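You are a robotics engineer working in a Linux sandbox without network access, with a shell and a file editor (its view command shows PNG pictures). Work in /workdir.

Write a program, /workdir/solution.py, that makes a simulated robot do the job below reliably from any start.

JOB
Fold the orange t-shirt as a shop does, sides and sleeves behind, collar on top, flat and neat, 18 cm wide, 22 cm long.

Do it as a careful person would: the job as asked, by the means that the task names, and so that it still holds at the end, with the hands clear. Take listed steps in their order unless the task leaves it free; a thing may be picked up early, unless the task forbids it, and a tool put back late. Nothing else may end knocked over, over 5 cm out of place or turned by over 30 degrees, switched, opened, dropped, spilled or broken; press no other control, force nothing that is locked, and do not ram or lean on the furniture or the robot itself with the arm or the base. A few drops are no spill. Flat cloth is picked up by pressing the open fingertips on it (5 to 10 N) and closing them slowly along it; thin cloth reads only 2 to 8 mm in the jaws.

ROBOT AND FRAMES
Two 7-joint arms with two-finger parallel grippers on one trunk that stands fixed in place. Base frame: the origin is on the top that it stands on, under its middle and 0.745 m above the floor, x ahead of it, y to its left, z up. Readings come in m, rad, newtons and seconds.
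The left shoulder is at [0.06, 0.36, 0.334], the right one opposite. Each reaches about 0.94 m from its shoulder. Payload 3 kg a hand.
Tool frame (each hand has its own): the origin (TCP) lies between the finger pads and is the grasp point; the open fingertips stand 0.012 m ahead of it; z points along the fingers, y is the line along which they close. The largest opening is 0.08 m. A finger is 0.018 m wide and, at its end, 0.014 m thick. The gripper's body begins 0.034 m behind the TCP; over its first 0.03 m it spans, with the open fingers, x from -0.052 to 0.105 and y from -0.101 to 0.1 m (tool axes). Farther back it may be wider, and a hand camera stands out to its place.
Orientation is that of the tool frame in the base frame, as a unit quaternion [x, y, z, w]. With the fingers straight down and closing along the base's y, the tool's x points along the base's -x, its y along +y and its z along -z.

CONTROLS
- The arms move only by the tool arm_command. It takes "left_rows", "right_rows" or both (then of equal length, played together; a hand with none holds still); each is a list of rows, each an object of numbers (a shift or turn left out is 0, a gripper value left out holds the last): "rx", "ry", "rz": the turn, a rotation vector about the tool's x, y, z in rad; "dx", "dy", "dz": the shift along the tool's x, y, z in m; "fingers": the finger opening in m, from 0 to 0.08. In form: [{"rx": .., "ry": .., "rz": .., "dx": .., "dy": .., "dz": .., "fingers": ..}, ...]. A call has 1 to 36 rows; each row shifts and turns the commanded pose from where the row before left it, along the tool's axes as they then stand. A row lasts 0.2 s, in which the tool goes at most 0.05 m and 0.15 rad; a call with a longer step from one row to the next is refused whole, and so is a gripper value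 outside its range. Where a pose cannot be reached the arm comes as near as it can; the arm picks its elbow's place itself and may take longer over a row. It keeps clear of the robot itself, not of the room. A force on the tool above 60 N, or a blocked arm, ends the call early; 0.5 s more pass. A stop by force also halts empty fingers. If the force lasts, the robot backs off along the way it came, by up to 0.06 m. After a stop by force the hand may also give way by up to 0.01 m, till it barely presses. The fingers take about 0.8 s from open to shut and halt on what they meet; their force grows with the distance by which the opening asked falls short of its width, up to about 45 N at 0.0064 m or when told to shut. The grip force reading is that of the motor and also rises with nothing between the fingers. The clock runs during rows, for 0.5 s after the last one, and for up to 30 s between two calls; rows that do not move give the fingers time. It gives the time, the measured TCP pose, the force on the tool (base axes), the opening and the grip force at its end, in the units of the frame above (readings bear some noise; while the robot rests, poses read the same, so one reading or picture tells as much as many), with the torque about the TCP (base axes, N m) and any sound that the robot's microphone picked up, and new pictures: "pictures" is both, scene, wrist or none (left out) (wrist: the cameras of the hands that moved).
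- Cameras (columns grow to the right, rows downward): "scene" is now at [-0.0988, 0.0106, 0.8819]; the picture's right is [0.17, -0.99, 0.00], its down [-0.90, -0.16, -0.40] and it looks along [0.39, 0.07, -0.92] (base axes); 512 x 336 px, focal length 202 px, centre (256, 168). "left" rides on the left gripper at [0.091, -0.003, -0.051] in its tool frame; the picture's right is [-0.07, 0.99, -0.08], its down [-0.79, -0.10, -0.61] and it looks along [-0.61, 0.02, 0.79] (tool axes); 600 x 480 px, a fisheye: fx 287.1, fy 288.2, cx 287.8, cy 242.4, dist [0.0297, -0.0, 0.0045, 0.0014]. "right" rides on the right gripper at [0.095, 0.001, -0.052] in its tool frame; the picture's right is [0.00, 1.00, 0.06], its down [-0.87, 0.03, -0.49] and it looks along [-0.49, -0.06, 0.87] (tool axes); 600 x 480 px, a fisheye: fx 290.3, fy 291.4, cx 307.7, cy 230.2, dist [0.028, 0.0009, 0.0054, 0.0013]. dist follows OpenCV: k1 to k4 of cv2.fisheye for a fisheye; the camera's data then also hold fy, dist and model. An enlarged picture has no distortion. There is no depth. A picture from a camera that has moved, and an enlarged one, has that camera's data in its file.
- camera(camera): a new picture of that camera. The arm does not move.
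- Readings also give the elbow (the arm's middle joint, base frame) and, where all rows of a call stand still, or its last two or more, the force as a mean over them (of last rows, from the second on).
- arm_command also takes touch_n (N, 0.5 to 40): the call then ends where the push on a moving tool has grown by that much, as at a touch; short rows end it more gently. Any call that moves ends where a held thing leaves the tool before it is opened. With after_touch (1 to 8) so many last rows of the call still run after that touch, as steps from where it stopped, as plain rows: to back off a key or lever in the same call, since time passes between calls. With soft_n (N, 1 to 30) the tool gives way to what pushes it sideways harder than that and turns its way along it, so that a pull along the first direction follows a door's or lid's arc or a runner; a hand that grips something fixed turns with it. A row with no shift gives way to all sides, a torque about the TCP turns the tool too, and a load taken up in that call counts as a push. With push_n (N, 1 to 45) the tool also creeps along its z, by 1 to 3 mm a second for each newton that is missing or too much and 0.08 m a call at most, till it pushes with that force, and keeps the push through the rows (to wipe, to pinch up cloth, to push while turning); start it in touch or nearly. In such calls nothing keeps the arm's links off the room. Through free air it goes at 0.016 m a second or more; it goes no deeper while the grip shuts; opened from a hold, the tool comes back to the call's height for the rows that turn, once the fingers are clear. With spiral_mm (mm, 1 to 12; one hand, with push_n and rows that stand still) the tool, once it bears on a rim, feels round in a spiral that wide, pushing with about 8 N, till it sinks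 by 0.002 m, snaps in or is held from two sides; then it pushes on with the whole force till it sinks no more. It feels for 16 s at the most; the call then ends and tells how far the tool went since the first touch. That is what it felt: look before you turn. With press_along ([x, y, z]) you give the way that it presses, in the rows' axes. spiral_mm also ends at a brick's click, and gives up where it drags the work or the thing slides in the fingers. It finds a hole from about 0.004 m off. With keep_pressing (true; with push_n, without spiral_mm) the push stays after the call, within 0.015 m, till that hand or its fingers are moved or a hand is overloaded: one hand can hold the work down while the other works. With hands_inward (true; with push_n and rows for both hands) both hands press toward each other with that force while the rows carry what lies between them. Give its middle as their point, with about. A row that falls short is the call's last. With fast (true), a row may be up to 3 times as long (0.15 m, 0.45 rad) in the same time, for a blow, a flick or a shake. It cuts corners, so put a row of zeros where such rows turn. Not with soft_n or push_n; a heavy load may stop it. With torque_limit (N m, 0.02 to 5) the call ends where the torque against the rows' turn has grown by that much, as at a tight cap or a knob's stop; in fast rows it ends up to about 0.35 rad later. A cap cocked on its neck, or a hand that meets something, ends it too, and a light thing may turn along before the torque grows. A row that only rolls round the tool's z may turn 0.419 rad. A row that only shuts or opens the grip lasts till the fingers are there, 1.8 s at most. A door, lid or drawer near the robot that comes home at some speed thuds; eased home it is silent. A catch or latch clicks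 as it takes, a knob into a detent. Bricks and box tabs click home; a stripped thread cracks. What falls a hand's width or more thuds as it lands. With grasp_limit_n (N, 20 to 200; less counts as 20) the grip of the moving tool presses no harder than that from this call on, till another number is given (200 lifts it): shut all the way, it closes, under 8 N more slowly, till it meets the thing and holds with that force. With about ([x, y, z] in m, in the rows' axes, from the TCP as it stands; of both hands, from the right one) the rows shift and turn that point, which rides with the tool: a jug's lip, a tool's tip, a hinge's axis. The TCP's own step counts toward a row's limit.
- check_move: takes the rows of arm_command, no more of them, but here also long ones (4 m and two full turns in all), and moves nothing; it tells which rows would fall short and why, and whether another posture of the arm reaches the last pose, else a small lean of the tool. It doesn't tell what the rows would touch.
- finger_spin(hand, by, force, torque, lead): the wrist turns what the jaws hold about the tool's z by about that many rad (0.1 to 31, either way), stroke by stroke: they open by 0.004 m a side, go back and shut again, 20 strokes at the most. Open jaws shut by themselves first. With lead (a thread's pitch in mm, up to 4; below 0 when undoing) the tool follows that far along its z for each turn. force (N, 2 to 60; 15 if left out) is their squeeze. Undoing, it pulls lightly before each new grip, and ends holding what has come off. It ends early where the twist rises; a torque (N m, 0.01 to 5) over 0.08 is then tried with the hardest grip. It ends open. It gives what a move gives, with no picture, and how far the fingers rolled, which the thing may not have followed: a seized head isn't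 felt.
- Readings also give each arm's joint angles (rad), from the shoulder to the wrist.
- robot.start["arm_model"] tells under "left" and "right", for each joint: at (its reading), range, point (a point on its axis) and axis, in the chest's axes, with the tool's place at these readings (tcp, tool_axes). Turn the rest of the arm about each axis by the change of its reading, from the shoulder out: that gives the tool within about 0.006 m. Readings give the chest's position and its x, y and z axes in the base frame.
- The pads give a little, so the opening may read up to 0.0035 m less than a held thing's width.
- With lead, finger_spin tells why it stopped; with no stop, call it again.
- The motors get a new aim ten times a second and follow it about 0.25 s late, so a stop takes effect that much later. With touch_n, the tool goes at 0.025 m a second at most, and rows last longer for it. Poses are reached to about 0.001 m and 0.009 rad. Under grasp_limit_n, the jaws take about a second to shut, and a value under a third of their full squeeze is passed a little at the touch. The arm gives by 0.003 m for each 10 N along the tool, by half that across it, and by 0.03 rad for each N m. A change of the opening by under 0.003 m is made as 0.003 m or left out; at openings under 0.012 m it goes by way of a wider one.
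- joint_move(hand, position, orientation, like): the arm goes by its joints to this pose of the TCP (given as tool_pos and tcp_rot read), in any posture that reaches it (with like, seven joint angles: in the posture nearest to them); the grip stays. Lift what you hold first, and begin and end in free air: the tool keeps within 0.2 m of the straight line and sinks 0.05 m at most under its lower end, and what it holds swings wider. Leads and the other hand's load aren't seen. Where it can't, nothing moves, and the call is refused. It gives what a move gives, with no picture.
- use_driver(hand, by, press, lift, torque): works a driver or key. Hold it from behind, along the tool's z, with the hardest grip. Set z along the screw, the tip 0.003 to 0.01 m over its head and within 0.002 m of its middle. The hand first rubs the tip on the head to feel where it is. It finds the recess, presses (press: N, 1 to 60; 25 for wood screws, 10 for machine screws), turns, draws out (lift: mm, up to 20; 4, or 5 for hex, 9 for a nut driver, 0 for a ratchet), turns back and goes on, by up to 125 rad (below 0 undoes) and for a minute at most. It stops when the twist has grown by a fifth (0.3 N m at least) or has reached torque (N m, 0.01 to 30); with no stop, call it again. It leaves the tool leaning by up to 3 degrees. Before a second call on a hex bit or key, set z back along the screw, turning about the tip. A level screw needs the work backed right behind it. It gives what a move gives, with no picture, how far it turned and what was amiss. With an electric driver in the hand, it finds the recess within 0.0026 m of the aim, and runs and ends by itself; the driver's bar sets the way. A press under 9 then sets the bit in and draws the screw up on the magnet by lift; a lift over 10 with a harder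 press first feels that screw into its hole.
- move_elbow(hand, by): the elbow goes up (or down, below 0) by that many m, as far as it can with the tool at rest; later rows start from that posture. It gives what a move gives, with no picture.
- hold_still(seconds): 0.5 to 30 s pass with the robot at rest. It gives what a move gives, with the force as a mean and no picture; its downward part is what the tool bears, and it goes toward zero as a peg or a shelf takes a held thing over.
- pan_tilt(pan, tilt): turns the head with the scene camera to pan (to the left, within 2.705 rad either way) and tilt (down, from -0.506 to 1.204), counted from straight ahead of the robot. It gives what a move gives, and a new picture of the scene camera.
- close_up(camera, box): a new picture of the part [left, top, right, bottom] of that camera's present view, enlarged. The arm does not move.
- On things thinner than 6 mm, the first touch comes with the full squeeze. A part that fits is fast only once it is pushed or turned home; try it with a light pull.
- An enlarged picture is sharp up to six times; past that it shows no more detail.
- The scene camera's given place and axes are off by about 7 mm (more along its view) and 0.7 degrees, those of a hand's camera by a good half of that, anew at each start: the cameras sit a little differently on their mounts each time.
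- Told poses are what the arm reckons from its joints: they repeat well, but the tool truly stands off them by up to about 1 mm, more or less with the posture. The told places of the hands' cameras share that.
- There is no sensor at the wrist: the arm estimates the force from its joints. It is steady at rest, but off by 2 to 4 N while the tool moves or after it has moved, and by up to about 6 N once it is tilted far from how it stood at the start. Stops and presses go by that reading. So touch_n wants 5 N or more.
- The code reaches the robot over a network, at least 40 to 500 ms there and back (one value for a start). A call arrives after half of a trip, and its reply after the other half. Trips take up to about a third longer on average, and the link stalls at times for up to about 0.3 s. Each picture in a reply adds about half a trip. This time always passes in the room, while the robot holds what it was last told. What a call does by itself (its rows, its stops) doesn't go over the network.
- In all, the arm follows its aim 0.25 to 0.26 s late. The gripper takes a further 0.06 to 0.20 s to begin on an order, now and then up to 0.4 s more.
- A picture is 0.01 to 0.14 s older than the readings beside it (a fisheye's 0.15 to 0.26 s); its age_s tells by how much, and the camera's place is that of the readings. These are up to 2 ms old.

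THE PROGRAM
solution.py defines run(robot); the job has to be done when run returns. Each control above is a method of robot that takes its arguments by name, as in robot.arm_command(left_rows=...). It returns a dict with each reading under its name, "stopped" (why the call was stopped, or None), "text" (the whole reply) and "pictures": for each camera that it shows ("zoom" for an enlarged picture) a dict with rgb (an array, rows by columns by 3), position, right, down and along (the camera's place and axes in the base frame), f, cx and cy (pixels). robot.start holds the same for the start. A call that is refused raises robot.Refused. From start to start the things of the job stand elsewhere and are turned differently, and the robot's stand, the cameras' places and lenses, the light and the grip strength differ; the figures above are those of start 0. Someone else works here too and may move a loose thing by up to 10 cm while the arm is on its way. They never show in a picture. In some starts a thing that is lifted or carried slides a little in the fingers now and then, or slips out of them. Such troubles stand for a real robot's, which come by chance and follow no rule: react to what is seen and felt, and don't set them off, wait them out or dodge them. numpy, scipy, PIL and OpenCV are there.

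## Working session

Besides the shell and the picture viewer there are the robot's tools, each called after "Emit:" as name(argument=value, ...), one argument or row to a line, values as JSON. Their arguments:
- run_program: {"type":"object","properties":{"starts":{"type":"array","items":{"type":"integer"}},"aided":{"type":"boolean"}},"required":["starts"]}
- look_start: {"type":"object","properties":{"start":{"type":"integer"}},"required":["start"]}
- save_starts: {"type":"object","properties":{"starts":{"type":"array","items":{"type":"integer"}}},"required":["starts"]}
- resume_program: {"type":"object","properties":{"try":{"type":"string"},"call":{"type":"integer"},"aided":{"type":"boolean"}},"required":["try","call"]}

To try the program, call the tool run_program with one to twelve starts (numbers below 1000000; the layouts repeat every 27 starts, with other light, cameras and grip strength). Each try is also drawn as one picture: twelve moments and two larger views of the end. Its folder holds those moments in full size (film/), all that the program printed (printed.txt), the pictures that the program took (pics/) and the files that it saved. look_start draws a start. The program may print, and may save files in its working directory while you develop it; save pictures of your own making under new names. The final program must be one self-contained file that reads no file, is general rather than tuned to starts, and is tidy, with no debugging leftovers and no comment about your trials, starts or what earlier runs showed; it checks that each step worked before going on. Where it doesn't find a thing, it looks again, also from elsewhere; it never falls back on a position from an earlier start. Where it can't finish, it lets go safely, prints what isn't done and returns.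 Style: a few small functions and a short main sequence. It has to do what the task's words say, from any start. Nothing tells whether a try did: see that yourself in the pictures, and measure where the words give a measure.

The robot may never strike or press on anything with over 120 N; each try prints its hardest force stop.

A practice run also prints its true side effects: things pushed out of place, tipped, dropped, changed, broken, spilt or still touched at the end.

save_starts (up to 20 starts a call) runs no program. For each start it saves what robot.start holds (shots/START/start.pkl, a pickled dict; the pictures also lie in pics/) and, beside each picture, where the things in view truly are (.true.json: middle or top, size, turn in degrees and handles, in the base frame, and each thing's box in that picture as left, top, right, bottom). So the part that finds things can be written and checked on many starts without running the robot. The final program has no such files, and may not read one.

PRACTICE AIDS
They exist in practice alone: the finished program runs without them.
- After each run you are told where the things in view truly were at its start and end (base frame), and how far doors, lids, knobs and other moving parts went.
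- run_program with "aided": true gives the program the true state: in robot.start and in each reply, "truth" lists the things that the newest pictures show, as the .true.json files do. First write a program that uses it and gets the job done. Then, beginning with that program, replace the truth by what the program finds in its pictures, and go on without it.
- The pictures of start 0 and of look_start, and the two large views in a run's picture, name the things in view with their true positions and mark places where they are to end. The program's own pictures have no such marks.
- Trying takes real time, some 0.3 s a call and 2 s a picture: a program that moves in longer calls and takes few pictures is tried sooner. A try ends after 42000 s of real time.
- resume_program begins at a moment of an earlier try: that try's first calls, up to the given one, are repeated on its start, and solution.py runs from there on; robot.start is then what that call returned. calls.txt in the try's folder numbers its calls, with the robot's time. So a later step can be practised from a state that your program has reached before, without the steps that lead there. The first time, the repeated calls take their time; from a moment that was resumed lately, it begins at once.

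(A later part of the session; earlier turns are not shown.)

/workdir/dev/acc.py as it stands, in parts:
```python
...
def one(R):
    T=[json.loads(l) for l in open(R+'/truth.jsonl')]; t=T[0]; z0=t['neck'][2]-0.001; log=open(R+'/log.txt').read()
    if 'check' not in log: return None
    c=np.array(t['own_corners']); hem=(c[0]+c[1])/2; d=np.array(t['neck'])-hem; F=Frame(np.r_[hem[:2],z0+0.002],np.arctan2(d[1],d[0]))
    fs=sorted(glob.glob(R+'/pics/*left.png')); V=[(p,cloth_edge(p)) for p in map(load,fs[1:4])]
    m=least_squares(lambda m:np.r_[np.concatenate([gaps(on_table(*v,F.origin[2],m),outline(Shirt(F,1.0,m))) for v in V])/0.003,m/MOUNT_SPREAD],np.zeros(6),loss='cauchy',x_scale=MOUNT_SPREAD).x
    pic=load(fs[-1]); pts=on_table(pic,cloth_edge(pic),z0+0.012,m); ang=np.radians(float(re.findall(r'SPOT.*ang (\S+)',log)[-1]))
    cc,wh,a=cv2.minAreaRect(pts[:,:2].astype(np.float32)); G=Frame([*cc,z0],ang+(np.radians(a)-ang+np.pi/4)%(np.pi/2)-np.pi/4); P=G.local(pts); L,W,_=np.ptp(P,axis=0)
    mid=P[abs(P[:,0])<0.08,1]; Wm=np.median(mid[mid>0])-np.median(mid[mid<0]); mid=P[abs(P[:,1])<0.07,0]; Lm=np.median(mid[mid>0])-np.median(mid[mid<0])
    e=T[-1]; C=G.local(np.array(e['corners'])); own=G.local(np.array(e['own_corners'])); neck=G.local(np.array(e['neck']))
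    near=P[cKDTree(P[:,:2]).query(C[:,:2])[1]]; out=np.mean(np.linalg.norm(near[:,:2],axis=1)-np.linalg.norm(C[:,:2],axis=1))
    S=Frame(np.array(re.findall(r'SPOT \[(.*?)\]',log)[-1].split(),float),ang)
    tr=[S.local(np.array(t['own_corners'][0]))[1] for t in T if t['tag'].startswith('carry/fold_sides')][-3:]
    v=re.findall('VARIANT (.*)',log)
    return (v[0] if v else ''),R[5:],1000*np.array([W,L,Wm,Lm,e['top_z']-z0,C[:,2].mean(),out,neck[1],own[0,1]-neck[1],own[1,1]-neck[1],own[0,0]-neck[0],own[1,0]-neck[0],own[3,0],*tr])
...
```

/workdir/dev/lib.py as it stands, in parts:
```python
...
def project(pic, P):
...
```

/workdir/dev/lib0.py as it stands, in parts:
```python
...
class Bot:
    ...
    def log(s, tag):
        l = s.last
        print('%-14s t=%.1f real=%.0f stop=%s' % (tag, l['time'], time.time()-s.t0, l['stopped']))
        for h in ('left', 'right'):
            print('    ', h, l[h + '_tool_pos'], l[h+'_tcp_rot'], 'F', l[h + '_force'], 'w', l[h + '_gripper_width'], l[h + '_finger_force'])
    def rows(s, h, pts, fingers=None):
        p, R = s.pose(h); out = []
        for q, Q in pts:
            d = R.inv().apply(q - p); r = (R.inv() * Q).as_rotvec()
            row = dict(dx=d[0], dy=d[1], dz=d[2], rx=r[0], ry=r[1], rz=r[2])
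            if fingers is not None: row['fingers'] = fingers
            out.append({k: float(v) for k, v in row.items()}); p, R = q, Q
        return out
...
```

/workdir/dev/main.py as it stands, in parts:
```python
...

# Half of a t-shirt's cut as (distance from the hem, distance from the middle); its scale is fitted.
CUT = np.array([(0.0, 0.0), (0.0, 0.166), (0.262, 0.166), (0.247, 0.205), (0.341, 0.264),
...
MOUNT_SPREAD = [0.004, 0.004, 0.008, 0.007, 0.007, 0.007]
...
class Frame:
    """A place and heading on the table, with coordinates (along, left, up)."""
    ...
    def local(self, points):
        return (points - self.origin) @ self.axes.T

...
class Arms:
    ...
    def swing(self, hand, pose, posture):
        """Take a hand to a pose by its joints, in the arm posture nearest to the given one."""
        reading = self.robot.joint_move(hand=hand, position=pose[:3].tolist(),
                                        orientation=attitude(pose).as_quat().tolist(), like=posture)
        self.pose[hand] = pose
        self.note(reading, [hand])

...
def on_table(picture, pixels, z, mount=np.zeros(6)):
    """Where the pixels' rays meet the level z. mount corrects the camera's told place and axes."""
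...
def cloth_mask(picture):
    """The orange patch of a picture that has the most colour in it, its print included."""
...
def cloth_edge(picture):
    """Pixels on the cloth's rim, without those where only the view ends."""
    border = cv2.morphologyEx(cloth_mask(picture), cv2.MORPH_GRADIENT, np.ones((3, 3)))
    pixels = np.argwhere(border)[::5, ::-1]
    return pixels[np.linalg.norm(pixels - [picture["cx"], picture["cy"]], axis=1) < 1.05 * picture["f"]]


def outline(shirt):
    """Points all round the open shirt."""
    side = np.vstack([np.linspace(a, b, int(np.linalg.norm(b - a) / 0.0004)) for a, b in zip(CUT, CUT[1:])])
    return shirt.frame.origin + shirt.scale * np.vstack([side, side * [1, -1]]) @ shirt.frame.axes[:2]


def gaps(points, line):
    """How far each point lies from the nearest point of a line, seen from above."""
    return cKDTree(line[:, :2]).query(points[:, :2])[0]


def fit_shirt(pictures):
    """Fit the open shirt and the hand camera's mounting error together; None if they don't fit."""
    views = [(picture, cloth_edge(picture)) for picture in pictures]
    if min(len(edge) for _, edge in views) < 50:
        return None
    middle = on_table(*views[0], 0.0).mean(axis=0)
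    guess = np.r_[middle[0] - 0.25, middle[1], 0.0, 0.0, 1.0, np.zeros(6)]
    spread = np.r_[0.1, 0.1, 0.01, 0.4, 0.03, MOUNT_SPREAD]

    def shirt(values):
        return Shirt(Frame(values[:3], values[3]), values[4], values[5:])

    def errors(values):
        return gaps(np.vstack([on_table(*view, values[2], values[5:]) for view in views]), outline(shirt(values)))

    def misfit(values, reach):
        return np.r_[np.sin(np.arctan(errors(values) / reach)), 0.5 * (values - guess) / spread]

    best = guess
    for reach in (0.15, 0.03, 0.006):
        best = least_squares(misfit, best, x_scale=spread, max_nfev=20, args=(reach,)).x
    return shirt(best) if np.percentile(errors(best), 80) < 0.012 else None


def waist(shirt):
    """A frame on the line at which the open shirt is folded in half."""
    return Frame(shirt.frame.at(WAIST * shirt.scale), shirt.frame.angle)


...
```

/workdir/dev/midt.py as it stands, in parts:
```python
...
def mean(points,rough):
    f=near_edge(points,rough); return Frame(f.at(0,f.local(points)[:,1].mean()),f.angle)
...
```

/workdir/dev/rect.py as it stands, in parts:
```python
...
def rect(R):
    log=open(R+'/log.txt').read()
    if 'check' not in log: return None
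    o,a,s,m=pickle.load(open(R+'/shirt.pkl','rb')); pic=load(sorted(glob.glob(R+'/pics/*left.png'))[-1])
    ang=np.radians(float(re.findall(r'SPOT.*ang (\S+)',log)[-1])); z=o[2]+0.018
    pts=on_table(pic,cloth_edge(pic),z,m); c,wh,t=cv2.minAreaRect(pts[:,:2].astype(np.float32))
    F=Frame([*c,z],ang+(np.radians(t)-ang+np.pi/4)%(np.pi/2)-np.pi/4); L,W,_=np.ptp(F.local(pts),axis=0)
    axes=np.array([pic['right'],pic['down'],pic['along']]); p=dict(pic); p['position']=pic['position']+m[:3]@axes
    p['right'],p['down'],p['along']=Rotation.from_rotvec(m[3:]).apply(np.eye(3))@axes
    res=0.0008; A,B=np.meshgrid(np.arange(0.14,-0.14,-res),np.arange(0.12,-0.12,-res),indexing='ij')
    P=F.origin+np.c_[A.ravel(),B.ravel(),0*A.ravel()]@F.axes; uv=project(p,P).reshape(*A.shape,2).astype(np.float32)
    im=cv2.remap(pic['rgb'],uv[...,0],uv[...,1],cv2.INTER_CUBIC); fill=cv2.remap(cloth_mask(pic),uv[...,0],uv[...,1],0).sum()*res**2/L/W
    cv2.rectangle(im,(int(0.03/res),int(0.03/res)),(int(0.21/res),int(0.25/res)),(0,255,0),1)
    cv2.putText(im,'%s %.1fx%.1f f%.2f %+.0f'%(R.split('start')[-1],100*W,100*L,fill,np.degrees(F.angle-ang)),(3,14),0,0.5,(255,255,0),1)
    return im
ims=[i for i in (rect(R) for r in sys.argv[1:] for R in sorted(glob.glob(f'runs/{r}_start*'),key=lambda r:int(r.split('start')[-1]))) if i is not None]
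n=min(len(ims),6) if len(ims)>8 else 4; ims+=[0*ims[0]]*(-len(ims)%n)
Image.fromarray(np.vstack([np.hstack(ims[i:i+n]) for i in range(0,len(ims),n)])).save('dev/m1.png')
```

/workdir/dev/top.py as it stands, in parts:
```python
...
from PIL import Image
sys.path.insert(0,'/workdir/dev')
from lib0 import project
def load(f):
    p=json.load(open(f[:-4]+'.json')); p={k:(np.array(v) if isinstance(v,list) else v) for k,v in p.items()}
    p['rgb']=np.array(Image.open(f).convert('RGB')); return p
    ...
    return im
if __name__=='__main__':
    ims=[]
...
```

```bash
cd /workdir && cat > dev/rect2.py <<'EOF'
import sys,glob,re,pickle,os; sys.path.insert(0,'/workdir/dev')
from top import *
from main import *
from multiprocessing import Pool
def rect(R):
    fs=sorted(glob.glob(R+'/pics/*left.png')); sh=fit_shirt([load(f) for f in fs[1:4]]); m=sh.mount; o=sh.frame.origin; pic=load(fs[-1])
    ang=0.5; z=o[2]+0.009
    pts=on_table(pic,cloth_edge(pic),z,m); c,wh,t=cv2.minAreaRect(pts[:,:2].astype(np.float32))
    F=Frame([*c,z],ang+(np.radians(t)-ang+np.pi/4)%(np.pi/2)-np.pi/4); L,W,_=np.ptp(F.local(pts),axis=0)
    axes=np.array([pic['right'],pic['down'],pic['along']]); p=dict(pic); p['position']=pic['position']+m[:3]@axes
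    p['right'],p['down'],p['along']=Rotation.from_rotvec(m[3:]).apply(np.eye(3))@axes
    res=0.0008; A,B=np.meshgrid(np.arange(0.14,-0.14,-res),np.arange(0.12,-0.12,-res),indexing='ij')
    P=F.origin+np.c_[A.ravel(),B.ravel(),0*A.ravel()]@F.axes; uv=project(p,P).reshape(*A.shape,2).astype(np.float32)
    im=cv2.remap(pic['rgb'],uv[...,0],uv[...,1],cv2.INTER_CUBIC); fill=cv2.remap(cloth_mask(pic),uv[...,0],uv[...,1],0).sum()*res**2/L/W
    cv2.rectangle(im,(int(0.03/res),int(0.03/res)),(int(0.21/res),int(0.25/res)),(0,255,0),1)
    cv2.putText(im,'%s %.1fx%.1f f%.2f'%(R.split('start')[-1],100*W,100*L,fill),(3,14),0,0.5,(255,255,0),1)
    return im
if __name__=='__main__':
    ims=Pool(8).map(rect,[R for r in sys.argv[1:] for R in sorted(glob.glob(f'runs/{r}_start*'),key=lambda r:int(r.split('start')[-1]))])
    n=min(len(ims),6) if len(ims)>8 else 4; ims+=[0*ims[0]]*(-len(ims)%n)
    Image.fromarray(np.vstack([np.hstack(ims[i:i+n]) for i in range(0,len(ims),n)])).save('dev/m1.png')
EOF
OMP_NUM_THREADS=1 python dev/rect2.py 024; for s in 240394 386827 309666 261750; do echo $s $(ls runs/024_start$s/pics | grep png); done
```

```text
240394 000_left.png 000_right.png 000_scene.png 002_scene.png 005_left.png 008_left.png 010_left.png 015_left.png 036_left.png 041_left.png 048_left.png 054_left.png 061_left.png 066_left.png 087_left.png 096_left.png
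386827 000_left.png 000_right.png 000_scene.png 002_scene.png 005_left.png 008_left.png 010_left.png 015_left.png 036_left.png 042_left.png 049_left.png 055_left.png 076_left.png 086_left.png
309666 000_left.png 000_right.png 000_scene.png 002_scene.png 005_left.png 008_left.png 010_left.png 020_scene.png 022_left.png 025_left.png 027_left.png 037_scene.png 039_left.png 042_left.png 044_left.png 049_left.png 069_left.png 074_left.png 095_left.png 104_left.png
261750 000_left.png 000_right.png 000_scene.png 002_scene.png 005_left.png 008_left.png 010_left.png 019_scene.png 021_left.png 024_left.png 026_left.png 031_left.png 052_left.png 057_left.png 079_left.png 089_left.png
```

View /workdir/dev/m1.png

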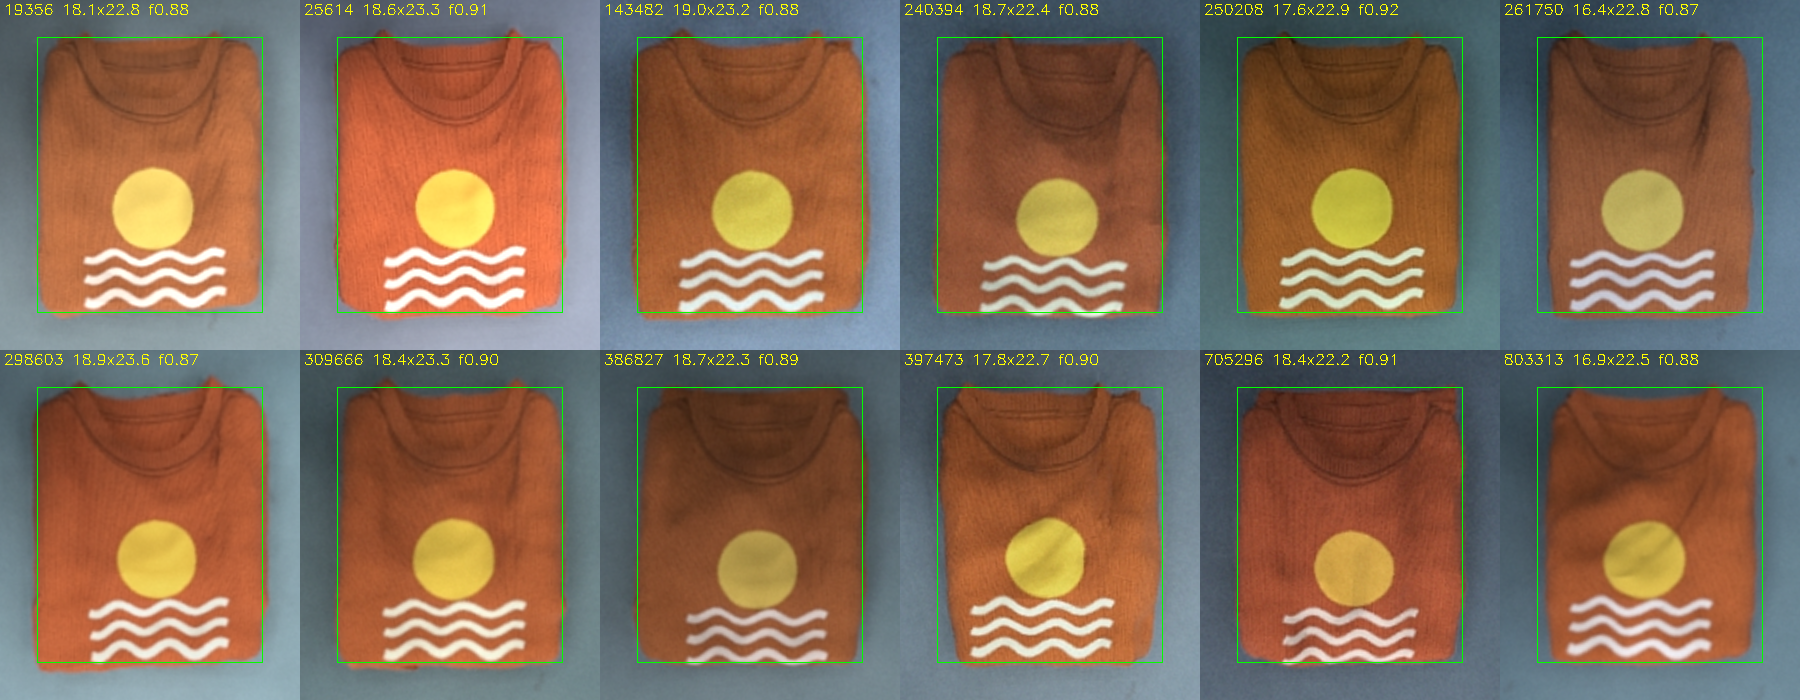

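```bash
cd /workdir; cmp dev/main.py solution.py; sed -n 24,55p runs/024_start240394/calls.txt | tr '\n' ';'; echo; cat > dev/still.py <<'EOF'
import sys,glob; sys.path.insert(0,'/workdir/dev')
from top import *
from main import *
import matplotlib; matplotlib.use('Agg'); import matplotlib.pyplot as plt
fig,ax=plt.subplots(2,5,figsize=(20,8)); k=0
for s,pairs in ((240394,[(36,41),(48,54),(61,66)]),(386827,[(36,42),(49,55)])):
    R=f'runs/024_start{s}'; fs=sorted(glob.glob(R+'/pics/*left.png')); sh=fit_shirt([load(f) for f in fs[1:4]]); print(s,sh.frame.origin,sh.scale,sh.mount.round(4))
    for a,b in pairs:
        A,B=[load(f'{R}/pics/{n:03d}_left.png') for n in (a,b)]; z=sh.frame.origin[2]+0.006
        P=on_table(A,cloth_edge(A),z,sh.mount); e=cloth_edge(B); e=e[e[:,1]<300]; Q=on_table(B,e,z,sh.mount)
        print(s,a,b,len(Q),np.round(1000*np.percentile(gaps(Q,P),(50,70,80,90)),1))
        ax[0,k].imshow(B['rgb']); ax[0,k].plot(*e.T,'g.',ms=2); ax[1,k].plot(-P[:,1],P[:,0],'b.',-Q[:,1],Q[:,0],'r.'); ax[1,k].set_aspect(1); k+=1
plt.tight_layout(); plt.savefig('dev/m2.png',dpi=90)
EOF
OMP_NUM_THREADS=1 python dev/still.py
```

```text
24 63.6 s arm_command;25 67.5 s arm_command;26 68.3 s arm_command;27 72.2 s joint_move;28 75.9 s arm_command;29 77.7 s arm_command;30 78.4 s arm_command;31 80.6 s arm_command;32 84.4 s arm_command;33 88.1 s arm_command;34 91.9 s arm_command;35 92.6 s arm_command;36 96.9 s joint_move;37 100.7 s arm_command;38 102.4 s arm_command;39 103.2 s arm_command;40 105.3 s arm_command;41 109.1 s arm_command;42 112.8 s arm_command;43 116.6 s arm_command;44 117.3 s arm_command;45 121.6 s joint_move;46 125.4 s arm_command;47 127.1 s arm_command;48 127.9 s arm_command;49 129.5 s arm_command;50 132.2 s arm_command;51 134.7 s arm_command;52 142.7 s arm_command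;53 146.6 s arm_command;54 149.8 s arm_command;55 154.3 s arm_command;Traceback (most recent call last):
  File "/workdir/dev/still.py", line 4, in <module>
    import matplotlib; matplotlib.use('Agg'); import matplotlib.pyplot as plt
    ^^^^^^^^^^^^^^^^^
ModuleNotFoundError: No module named 'matplotlib'
```

View /workdir/dev/m2.png

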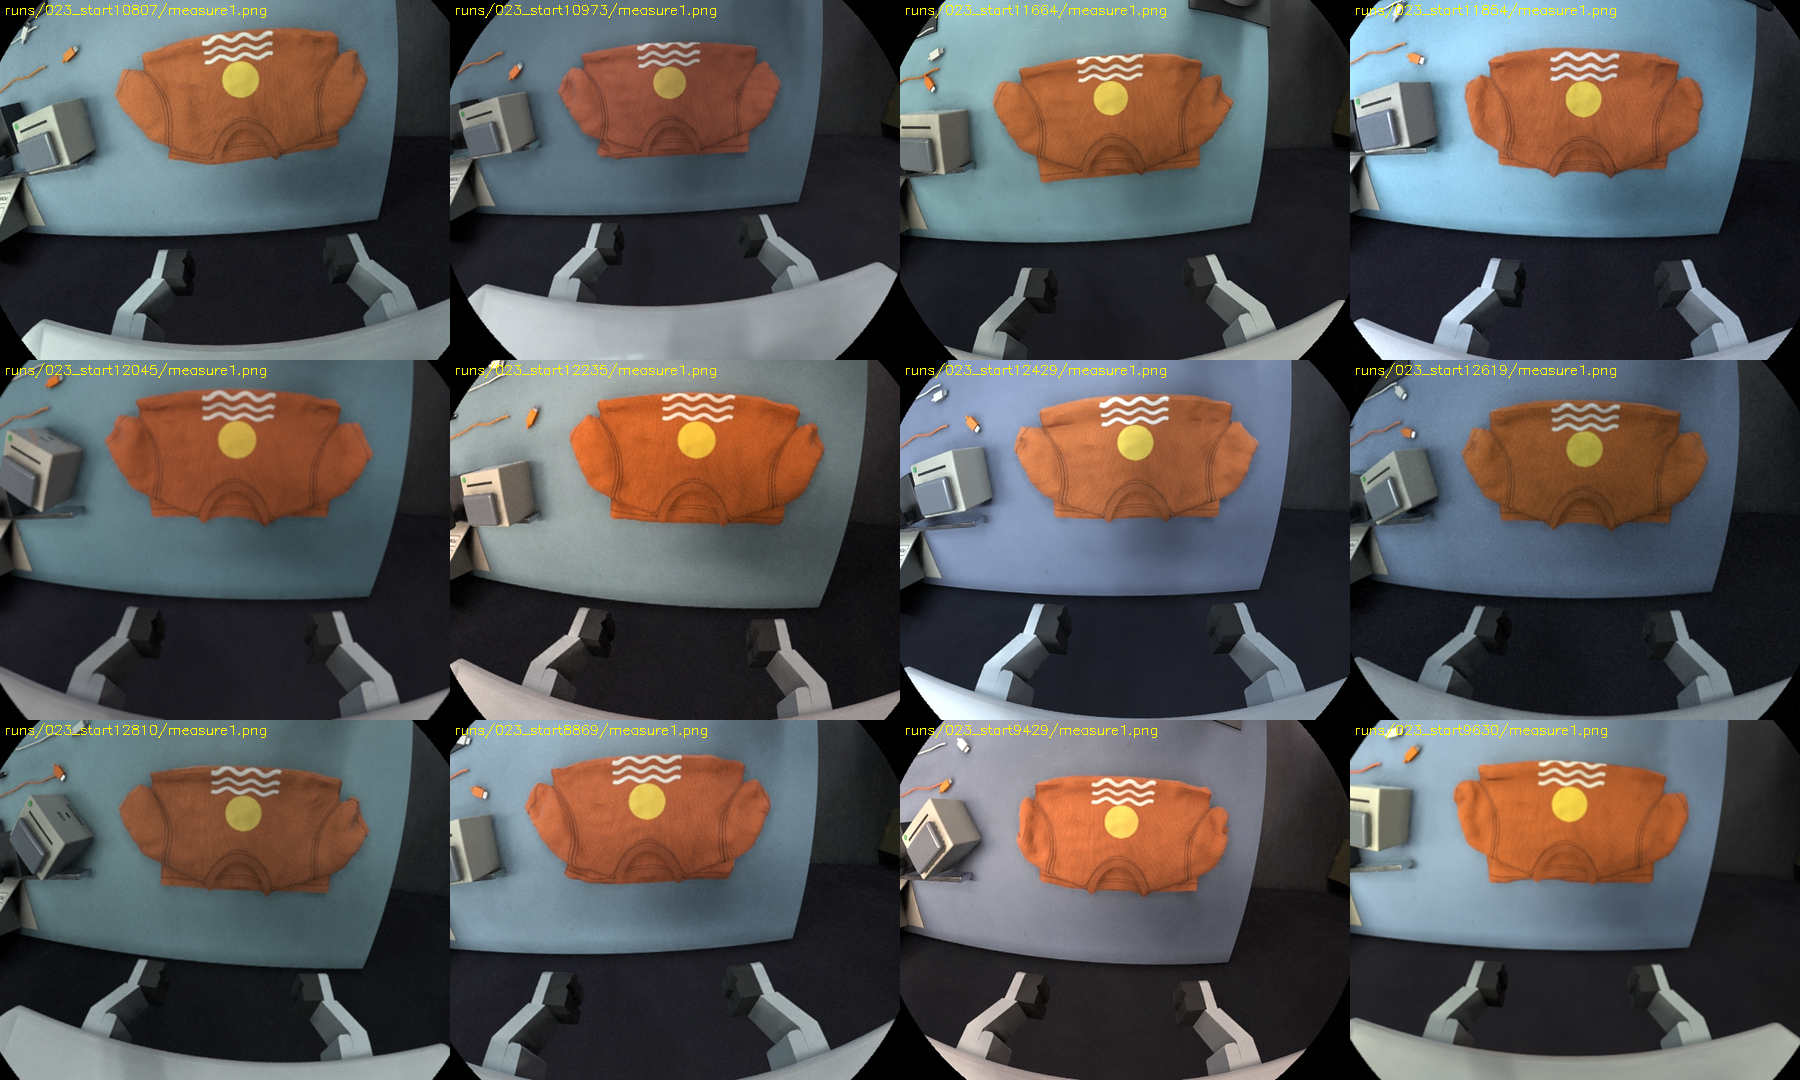

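```bash
cd /workdir && cat > dev/still.py <<'EOF'
import sys,glob; sys.path.insert(0,'/workdir/dev')
from top import *
from main import *
cols=[]
for s,pairs in ((240394,[(36,41),(48,54),(61,66)]),(386827,[(36,42)])):
    R=f'runs/024_start{s}'; fs=sorted(glob.glob(R+'/pics/*left.png')); sh=fit_shirt([load(f) for f in fs[1:4]]); print(s,sh.frame.origin,sh.scale,sh.mount.round(4))
    for a,b in pairs:
        A,B=[load(f'{R}/pics/{n:03d}_left.png') for n in (a,b)]; z=sh.frame.origin[2]+0.006
        P=on_table(A,cloth_edge(A),z,sh.mount); e=cloth_edge(B); e=e[e[:,1]<300]; Q=on_table(B,e,z,sh.mount)
        print(s,a,b,len(Q),np.round(1000*np.percentile(gaps(Q,P),(50,70,80,90)),1))
        im=B['rgb'].copy(); pl=np.full((400,600,3),255,np.uint8); c=P.mean(0)
        for p in e: cv2.circle(im,tuple(map(int,p)),1,(0,255,0),-1)
        for S,col in ((P,(0,0,255)),(Q,(255,0,0))):
            for p in S-c: cv2.circle(pl,(int(300-1100*p[1]),int(200-1100*p[0])),2,col,-1)
        cols.append(np.vstack([im,pl]))
Image.fromarray(np.hstack(cols)).resize((1680,616)).save('dev/m3.png')
EOF
OMP_NUM_THREADS=1 python dev/still.py
```

```text
240394 [ 0.14929223  0.08017692 -0.00265696] 0.988640886065556 [ 0.0022  0.0023  0.004  -0.0087  0.0022 -0.0028]
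240394 36 41 608 [ 7.  13.4 20.3 26.5]
240394 48 54 602 [ 7.3 13.4 19.5 26.7]
240394 61 66 609 [ 7.1 13.8 20.3 27. ]
386827 [ 0.1556334   0.07777491 -0.00192106] 0.9946344743190759 [0.0041 0.0036 0.009  0.0043 0.0017 0.0006]
386827 36 42 548 [ 5.3  9.7 14.6 21.8]
```

View /workdir/dev/m3.png

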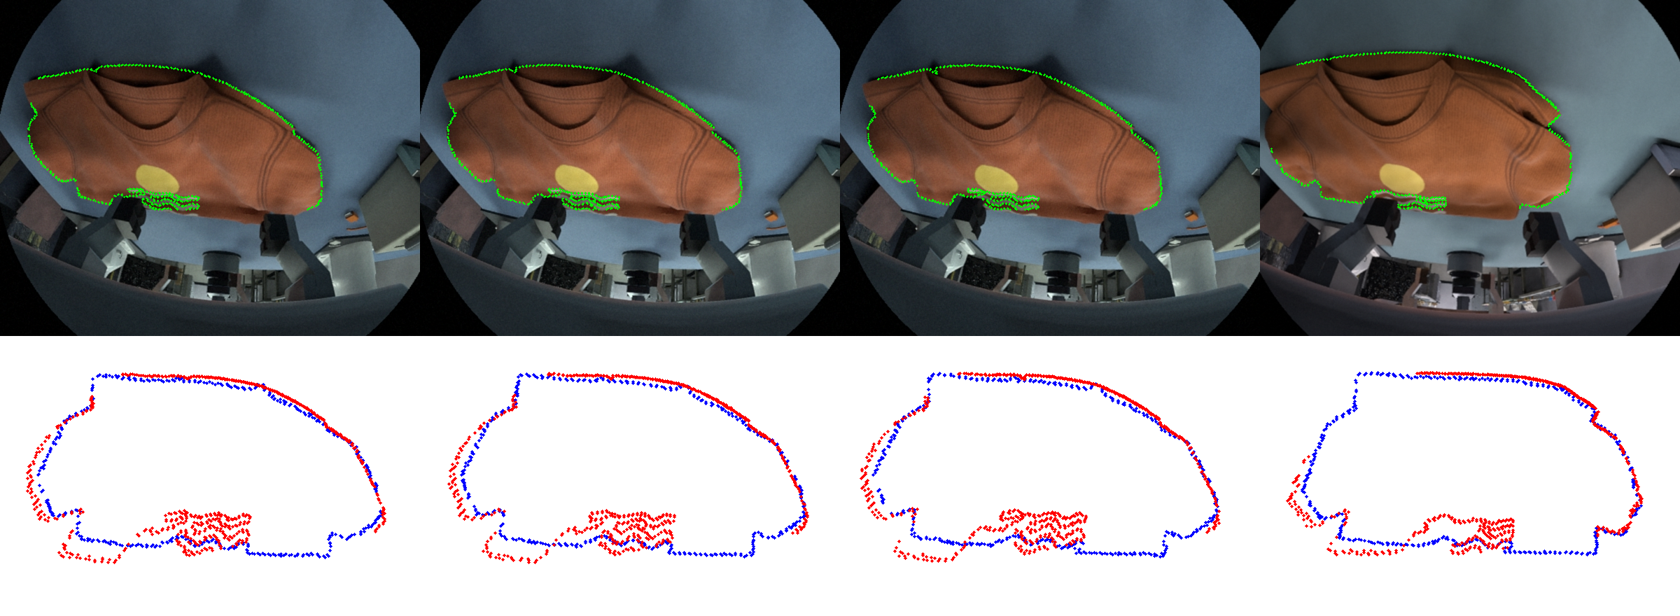

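```bash
cd /workdir && cat > dev/still2.py <<'EOF'
import sys,glob,pickle; sys.path.insert(0,'/workdir/dev')
from top import *
from main import *
from multiprocessing import Pool
def one(R):
    fs=sorted(glob.glob(R+'/pics/*left.png'))[1:]; ps=[load(f) for f in fs]; out=[]; sh=None
    for i,p in enumerate(ps):
        if p['position'][2]<0.2:
            surv=i>=3 and ps[i-1]['position'][2]<0.33 and ps[i-2]['position'][2]>0.39
            if surv: sh=fit_shirt(ps[i-3:i]); ref=outline(sh)
            z=sh.frame.origin[2]+0.006
            if not surv: ref=on_table(ps[i-1],cloth_edge(ps[i-1]),z,sh.mount)
            e=cloth_edge(p); out.append((R,surv,ref,on_table(p,e,z,sh.mount),e,p['position'],p['along']))
    return out
if __name__=='__main__':
    D=sum(Pool(8).map(one,[R for a in ('021','022','023','024') for R in sorted(glob.glob(f'runs/{a}_start*'))]),[]); pickle.dump(D,open('dev/still.pkl','wb')); print(len(D))
EOF
OMP_NUM_THREADS=1 python dev/still2.py; cat > dev/still3.py <<'EOF'
import sys,pickle; sys.path.insert(0,'/workdir/dev')
from main import *
D=pickle.load(open('dev/still.pkl','rb'))
sel={'row300':lambda Q,e,c,a:e[:,1]<300}
for r in (0.18,0.2,0.22): sel['rad%.2f'%r]=lambda Q,e,c,a,r=r:np.linalg.norm((Q-c)[:,:2],axis=1)<r
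for r in (0.17,0.19,0.21): sel['head%.2f'%r]=lambda Q,e,c,a,r=r:(Q-c)[:,:2]@a[:2]/np.linalg.norm(a[:2])<r
for surv in (True,False):
  for name,f in sel.items():
    for pc in (80,90):
        S=np.array([[np.percentile(gaps(Q[f(Q,e,c,a)]+d,ref),pc) for d in ([0,0,0],[.03,0,0],[-.03,0,0],[0,.03,0],[0,-.03,0])]+[f(Q,e,c,a).sum()/1000] for R,s,ref,Q,e,c,a in D if s==surv])*1000
        print('waist' if surv else 'side ',name,pc,len(S),'base med %.1f max %.1f'%(np.median(S[:,0]),S[:,0].max()),'moved 3cm min',S[:,1:5].min(0).round(),'med',np.median(S[:,1:5],0).round(),'n>=',S[:,5].min())
EOF
OMP_NUM_THREADS=1 python dev/still3.py
```

```text
109
waist row300 80 53 base med 6.4 max 14.7 moved 3cm min [19. 24. 26. 19.] med [24. 29. 35. 24.] n>= 398.0
waist row300 90 53 base med 7.2 max 21.0 moved 3cm min [26. 27. 27. 20.] med [30. 31. 36. 25.] n>= 398.0
waist rad0.18 80 53 base med 6.2 max 14.1 moved 3cm min [18. 18. 26. 17.] med [22. 25. 36. 24.] n>= 266.0
waist rad0.18 90 53 base med 6.6 max 14.7 moved 3cm min [19. 24. 27. 20.] med [23. 30. 36. 25.] n>= 266.0
waist rad0.20 80 53 base med 6.2 max 14.1 moved 3cm min [18. 21. 26. 17.] med [22. 27. 36. 24.] n>= 285.0
waist rad0.20 90 53 base med 6.6 max 14.8 moved 3cm min [19. 25. 27. 20.] med [23. 30. 36. 25.] n>= 285.0
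waist rad0.22 80 53 base med 6.3 max 14.2 moved 3cm min [18. 22. 26. 19.] med [22. 28. 36. 24.] n>= 297.0
waist rad0.22 90 53 base med 6.6 max 107.8 moved 3cm min [19. 25. 27. 20.] med [24. 31. 36. 25.] n>= 297.0
waist head0.17 80 53 base med 6.2 max 14.6 moved 3cm min [19. 24. 26. 19.] med [23. 29. 35. 24.] n>= 385.0
waist head0.17 90 53 base med 6.6 max 20.6 moved 3cm min [23. 26. 27. 20.] med [29. 32. 36. 25.] n>= 385.0
waist head0.19 80 53 base med 6.3 max 14.7 moved 3cm min [19. 24. 26. 19.] med [24. 29. 35. 24.] n>= 404.0
waist head0.19 90 53 base med 6.8 max 20.7 moved 3cm min [26. 26. 27. 20.] med [31. 32. 36. 25.] n>= 404.0
waist head0.21 80 53 base med 6.4 max 15.0 moved 3cm min [19. 25. 25. 19.] med [25. 30. 35. 24.] n>= 440.0
waist head0.21 90 53 base med 7.4 max 20.9 moved 3cm min [26. 27. 27. 20.] med [33. 33. 36. 25.] n>= 440.0
side  row300 80 56 base med 6.6 max 20.3 moved 3cm min [29. 19. 16. 18.] med [35. 24. 23. 24.] n>= 266.0
side  row300 90 56 base med 8.1 max 27.0 moved 3cm min [30. 20. 22. 21.] med [36. 25. 28. 27.] n>= 266.0
side  rad0.18 80 56 base med 6.1 max 12.7 moved 3cm min [30. 18.  9. 14.] med [35. 24. 13. 20.] n>= 208.0
side  rad0.18 90 56 base med 7.0 max 13.4 moved 3cm min [30. 19. 10. 19.] med [36. 24. 18. 25.] n>= 208.0
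side  rad0.20 80 56 base med 6.1 max 12.6 moved 3cm min [30. 18.  9. 15.] med [35. 24. 14. 21.] n>= 223.0
side  rad0.20 90 56 base med 6.9 max 13.4 moved 3cm min [30. 19. 11. 19.] med [36. 24. 20. 25.] n>= 223.0
side  rad0.22 80 56 base med 6.0 max 12.6 moved 3cm min [30. 18. 10. 15.] med [35. 24. 15. 21.] n>= 236.0
side  rad0.22 90 56 base med 6.9 max 13.4 moved 3cm min [30. 19. 12. 19.] med [36. 25. 22. 25.] n>= 236.0
side  head0.17 80 56 base med 6.2 max 12.6 moved 3cm min [29. 19. 11. 16.] med [35. 24. 17. 21.] n>= 248.0
side  head0.17 90 56 base med 7.0 max 13.5 moved 3cm min [30. 21. 18. 19.] med [36. 25. 23. 26.] n>= 248.0
side  head0.19 80 56 base med 6.2 max 12.6 moved 3cm min [29. 19. 13. 16.] med [35. 24. 19. 22.] n>= 256.0
side  head0.19 90 56 base med 7.2 max 13.5 moved 3cm min [30. 20. 21. 19.] med [36. 25. 26. 26.] n>= 256.0
side  head0.21 80 56 base med 6.4 max 12.4 moved 3cm min [29. 19. 16. 17.] med [35. 24. 21. 23.] n>= 268.0
side  head0.21 90 56 base med 7.3 max 14.5 moved 3cm min [30. 20. 22. 20.] med [36. 25. 27. 27.] n>= 268.0
```

```bash
cd /workdir && cat > dev/still4.py <<'EOF'
import sys,pickle; sys.path.insert(0,'/workdir/dev')
from main import *
from PIL import Image
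D=pickle.load(open('dev/still.pkl','rb')); rows=[]
for R,s,ref,Q,e,c,a in D:
    Q=Q[(Q-c)[:,:2]@a[:2]/np.linalg.norm(a[:2])<0.19]; g=gaps(Q,ref); rows.append((np.percentile(g,80),np.percentile(g,90),g.max(),R,s,ref,Q))
rows.sort(key=lambda r:-r[1]); ims=[]
for r in rows[:8]:
    print(np.round(1000*np.array(r[:3]),1),r[3],r[4]); pl=np.full((400,400,3),255,np.uint8); c=r[5].mean(0)
    for S,col in ((r[5],(0,0,255)),(r[6],(255,0,0))):
        for p in S-c: cv2.circle(pl,(int(200-650*p[1]),int(200-650*p[0])),1,col,-1)
    ims.append(pl)
Image.fromarray(np.hstack(ims[:4])).save('dev/m3.png')
EOF
python dev/still4.py
```

```text
[11.8 20.7 24.5] runs/022_start8107 True
[14.7 17.8 20.7] runs/023_start10807 True
[14.6 15.4 21.7] runs/023_start12619 True
[14.2 15.1 23.1] runs/023_start12619 True
[13.9 14.4 21. ] runs/024_start261750 True
[13.2 13.7 23. ] runs/024_start309666 True
[12.6 13.5 22.4] runs/023_start10807 False
[11.9 13.4 17.8] runs/022_start8310 True
```

View /workdir/dev/m3.png

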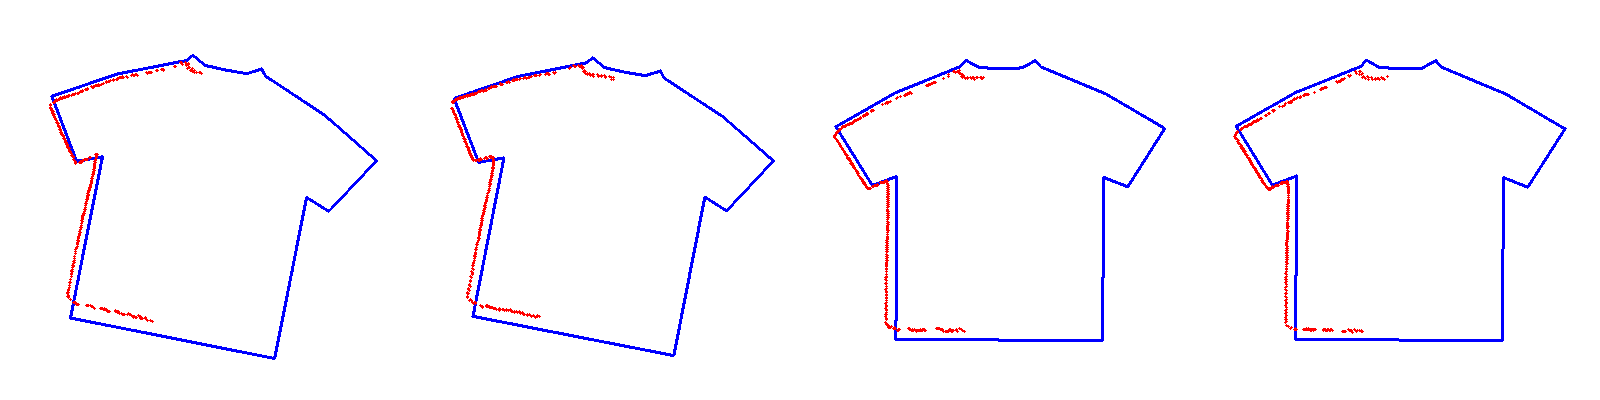

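```bash
cd /workdir && for r in runs/023_start*; do echo ${r#runs/}; grep -h -A1 '^SURVEY\|^STILL' $r/log.txt | grep '^SURVEY\|ERR\|^STILL' | sed 's/corner.*shift/shift/; s/SURVEY \[[^]]*\]//' | cut -c1-130; done
```

```text
023_start10807
 ang -11.1 scale 0.990 mount [-0.0001, -0.0014, -0.0057, -0.0054, 0.0065, -0.0048] shift [0. 0.]
   ERR [226.3  -0.    5.1] 0.20
STILL True 494 [3.9 6.1 6.5 7.4]
 ang -11.1 scale 0.948 mount [0.0021, -0.0028, -0.0023, -0.0127, 0.0066, -0.0129] shift [0. 0.]
   ERR [2.202e+02 2.000e-01 1.550e+01] 0.73
STILL True 488 [ 8.  14.4 15.2 19. ]
STILL True 371 [ 9.3 11.8 12.9 13.9]
023_start10973
 ang 4.3 scale 0.988 mount [0.0009, -0.0004, -0.0007, 0.001, -0.003, 0.0059] shift [0. 0.]
   ERR [228.5  -1.2   0.8] -0.35
STILL True 506 [ 5.1  6.4  7.2 99.6]
STILL True 492 [ 5.8  7.3 12.1 27.3]
STILL True 478 [ 5.   7.   8.4 26.6]
023_start11664
 ang 8.6 scale 0.993 mount [-0.0016, 0.0004, 0.0024, 0.0007, -0.0025, 0.0015] shift [0.072 0.017]
   ERR [227.8  -0.9   5.8] -0.08
 ang 9.0 scale 1.001 mount [-0.0014, 0.0014, 0.0017, 0.0051, -0.0034, 0.0015] shift [0. 0.]
   ERR [227.5  -0.9   0.7] -0.06
STILL True 446 [2.5 3.3 3.8 4.8]
STILL True 291 [2.7 3.4 3.8 4.5]
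023_start11854
 ang 7.9 scale 0.988 mount [-0.0002, -0.0014, -0.0006, -0.0039, 0.0039, 0.0006] shift [0.043 0.   ]
   ERR [227.    0.6  10. ] -0.12
 ang 8.1 scale 1.001 mount [0.0003, 0.0003, -0.0022, 0.0042, 0.0048, -0.0062] shift [0. 0.]
   ERR [225.3   1.6  -0.6] 0.30
STILL True 448 [3.6 7.1 7.8 8.6]
STILL True 395 [ 2.1  3.5  6.  27.4]
023_start12045
 ang 2.6 scale 1.004 mount [0.0026, -0.0003, -0.0024, -0.0005, 0.0027, 0.0041] shift [0.    0.017]
   ERR [227.    0.3   3.5] 0.08
 ang 2.8 scale 0.991 mount [0.0035, -0.0011, -0.0016, -0.0046, 0.0017, 0.001] shift [0. 0.]
   ERR [225.5   1.5   7. ] 0.15
STILL True 494 [3.5 5.7 6.2 7.7]
STILL True 426 [ 3.7  5.7  6.6 15.9]
023_start12235
 ang -9.2 scale 0.997 mount [0.0008, 0.0007, 0.0016, -0.003, 0.0048, 0.0053] shift [0.    0.034]
   ERR [2.271e+02 2.000e-01 5.300e+00] 0.11
 ang -8.7 scale 0.982 mount [0.0017, 0.0001, 0.0024, -0.0066, 0.0057, -0.0006] shift [0. 0.]
   ERR [223.9   0.5   9.2] 0.21
STILL True 471 [ 4.9  9.   9.5 11.7]
STILL True 395 [5.8 6.9 7.3 8.1]
023_start12429
 ang 4.5 scale 0.996 mount [0.0008, 0.0009, 0.0056, -0.0016, -0.0046, -0.0048] shift [0.    0.025]
   ERR [227.4   0.8   3.2] 0.18
 ang 4.4 scale 0.974 mount [-0.0005, -0.0007, 0.0045, -0.0101, -0.004, 0.0017] shift [0. 0.]
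   ERR [221.1   0.4  10.5] -0.23
STILL True 461 [ 8.6 10.3 10.7 12.4]
STILL True 393 [ 6.2  8.8  9.5 10.1]
023_start12619
 ang -0.4 scale 0.991 mount [0.0019, -0.0006, -0.0004, 0.0026, 0.0053, 0.0006] shift [0.    0.018]
   ERR [226.9  -1.5   8. ] -0.02
 ang -0.5 scale 0.958 mount [-0.0002, -0.0017, 0.0021, -0.0031, 0.0063, 0.0103] shift [0. 0.]
   ERR [223.1  -3.4  16.7] -0.46
STILL False 458 [10.  13.8 14.5 15.5]
 ang -0.3 scale 0.958 mount [0.0002, -0.0022, 0.0027, -0.0037, 0.0069, 0.0067] shift [0. 0.]
   ERR [223.   -3.5  16.2] -0.29
STILL True 462 [ 9.6 14.1 14.9 15.9]
STILL True 372 [ 6.3  8.9  9.9 11.1]
023_start12810
 ang -3.1 scale 0.989 mount [0.0051, -0.0001, -0.003, 0.0, 0.0036, 0.0002] shift [0.    0.025]
   ERR [226.4   0.7   2.1] 0.05
 ang -2.7 scale 0.972 mount [0.0052, -0.0015, -0.0017, -0.0037, 0.003, 0.0002] shift [0. 0.]
   ERR [223.   -1.    5.9] -0.02
STILL True 440 [ 6.2 10.9 11.3 11.9]
STILL True 378 [ 7.8  9.4 10.  11.7]
023_start8869
 ang 8.4 scale 0.990 mount [0.0005, 0.0008, 0.0043, -0.0024, -0.0019, 0.0013] shift [0. 0.]
   ERR [226.4  -0.5   6.9] -0.16
STILL True 469 [4.7 5.8 6.3 7. ]
STILL True 295 [5.9 6.7 7.  7.6]
023_start9429
 ang 8.3 scale 0.995 mount [0.0039, 0.0007, 0.003, -0.0055, -0.0035, -0.001] shift [0.   0.07]
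   ERR [226.4  -0.5   4.6] -0.01
 ang 8.9 scale 0.975 mount [0.0057, -0.0004, 0.0036, -0.0107, -0.0048, -0.0068] shift [0. 0.]
   ERR [222.2   1.9   9.4] -0.06
STILL True 417 [ 4.4  9.3 10.  11. ]
STILL True 350 [ 6.7  8.5  9.5 13.8]
023_start9630
 ang 1.2 scale 0.995 mount [-0.0001, 0.0003, -0.0019, -0.0033, 0.0043, 0.0005] shift [0. 0.]
   ERR [ 2.278e+02 -2.000e-01  1.800e+00] -0.08
STILL True 460 [3.8 5.3 5.7 6.3]
STILL True 373 [ 4.2  5.8  6.8 10.9]
```

```bash
cd /workdir && cp dev/main.py dev/main_024.py && python - <<'EOF'
s=open('dev/main.py').read()
def rep(a,b):
    global s
    assert s.count(a)==1,(a,s.count(a)); s=s.replace(a,b)
rep("; its scale is fitted.","; both are scaled to fit.")
rep("0.0, 0.0, 1.0, np.zeros(6)]","0.0, 0.0, 1.0, 1.0, np.zeros(6)]")
rep("0.4, 0.03, MOUNT_SPREAD]","0.4, 0.03, 0.03, MOUNT_SPREAD]")
rep("values[4], values[5:])\n","values[4:6], values[6:])\n")
rep("values[2], values[5:])","values[2], values[6:])")
rep("shirt.scale * np.vstack([side, side * [1, -1]]) @","(shirt.scale * np.vstack([side, side * [1, -1]])) @")
rep("WAIST * shirt.scale)","WAIST * shirt.scale[0])")
open('dev/main.py','w').write(s)
EOF
cat > dev/fit2.py <<'EOF'
import sys,glob,re,pickle,time; sys.path.insert(0,'/workdir/dev')
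from top import *
import main, main_024
from main import *
from multiprocessing import Pool
def one(R):
    ps=[load(f) for f in sorted(glob.glob(R+'/pics/*left.png'))[1:]]
    idx=[i for i in range(len(ps)-2) if ps[i]['position'][2]>0.39 and ps[i+1]['position'][2]>0.39 and 0.25<ps[i+2]['position'][2]<0.33]
    T=[json.loads(l) for l in open(R+'/truth.jsonl')]; ns=[int(n) for n in re.findall(r'#(\d+)[^\n]*\n(?:     [^\n]*\n)*SURVEY',open(R+'/log.txt').read())]; out=[]
    for k,(i,n) in enumerate(zip(idx,ns)):
        t=[t for t in T if t['n']<=n][-1]; c=np.array(t['own_corners']); hem=(c[0]+c[1])/2; d=np.array(t['neck'])-hem; F=Frame(hem,np.arctan2(d[1],d[0])); row=[]
        for M in (main_024,main):
            t0=time.time(); s=M.fit_shirt(ps[i:i+3]); e=F.local(M.waist(s).origin)-[0.228*np.linalg.norm(d)/0.435,0,0]
            row+=[*(1000*e),np.degrees(s.frame.angle-F.angle),*(100*np.atleast_1d(s.scale)),time.time()-t0]
        out.append([k>0,1000*np.linalg.norm(d),1000*np.linalg.norm(c[2]-c[3]),*row])
    return out
if __name__=='__main__':
    E=np.array(sum(Pool(8).map(one,[R for a in ('021','022','023') for R in sorted(glob.glob(f'runs/{a}_start*'))]),[])); np.set_printoptions(linewidth=200,suppress=True,precision=1)
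    for k in (0,1):
        e=E[E[:,0]==k,1:]; print(k,len(e)); print(np.array([e.mean(0),e.std(0),e.min(0),e.max(0)]))
EOF
OMP_NUM_THREADS=1 python dev/fit2.py
```

```text
0 36
[[434.5 504.6  -0.7  -0.    4.8   0.1  99.3   4.4  -0.8  -0.1   5.8   0.1  99.2  98.9   4.8]
 [  0.4   0.4   0.5   0.8   2.6   0.1   0.3   1.1   0.5   0.8   2.6   0.1   0.4   0.4   1.2]
 [433.7 503.8  -1.9  -3.   -2.5  -0.3  98.8   1.1  -1.9  -3.   -1.8  -0.4  98.6  98.1   1.4]
 [435.1 505.3   0.5   2.1  10.    0.2 100.4   6.2   0.4   2.   11.2   0.4 100.4 100.    6.9]]
1 21
[[429.6 502.3  -1.7  -0.1   8.    0.   98.    4.1  -1.3  -0.1   7.1   0.   97.8  98.3   4.1]
 [  4.5   2.6   1.7   1.3   4.8   0.2   1.6   1.4   0.9   1.2   2.3   0.2   1.5   0.7   1.4]
 [413.1 494.4  -7.9  -3.   -0.8  -0.4  94.8   1.   -3.4  -2.8   2.4  -0.3  92.5  96.4   1. ]
 [434.8 504.4   0.4   1.6  16.7   0.6 101.    6.6   0.2   1.6  11.7   0.3  99.9  99.3   6.8]]
```

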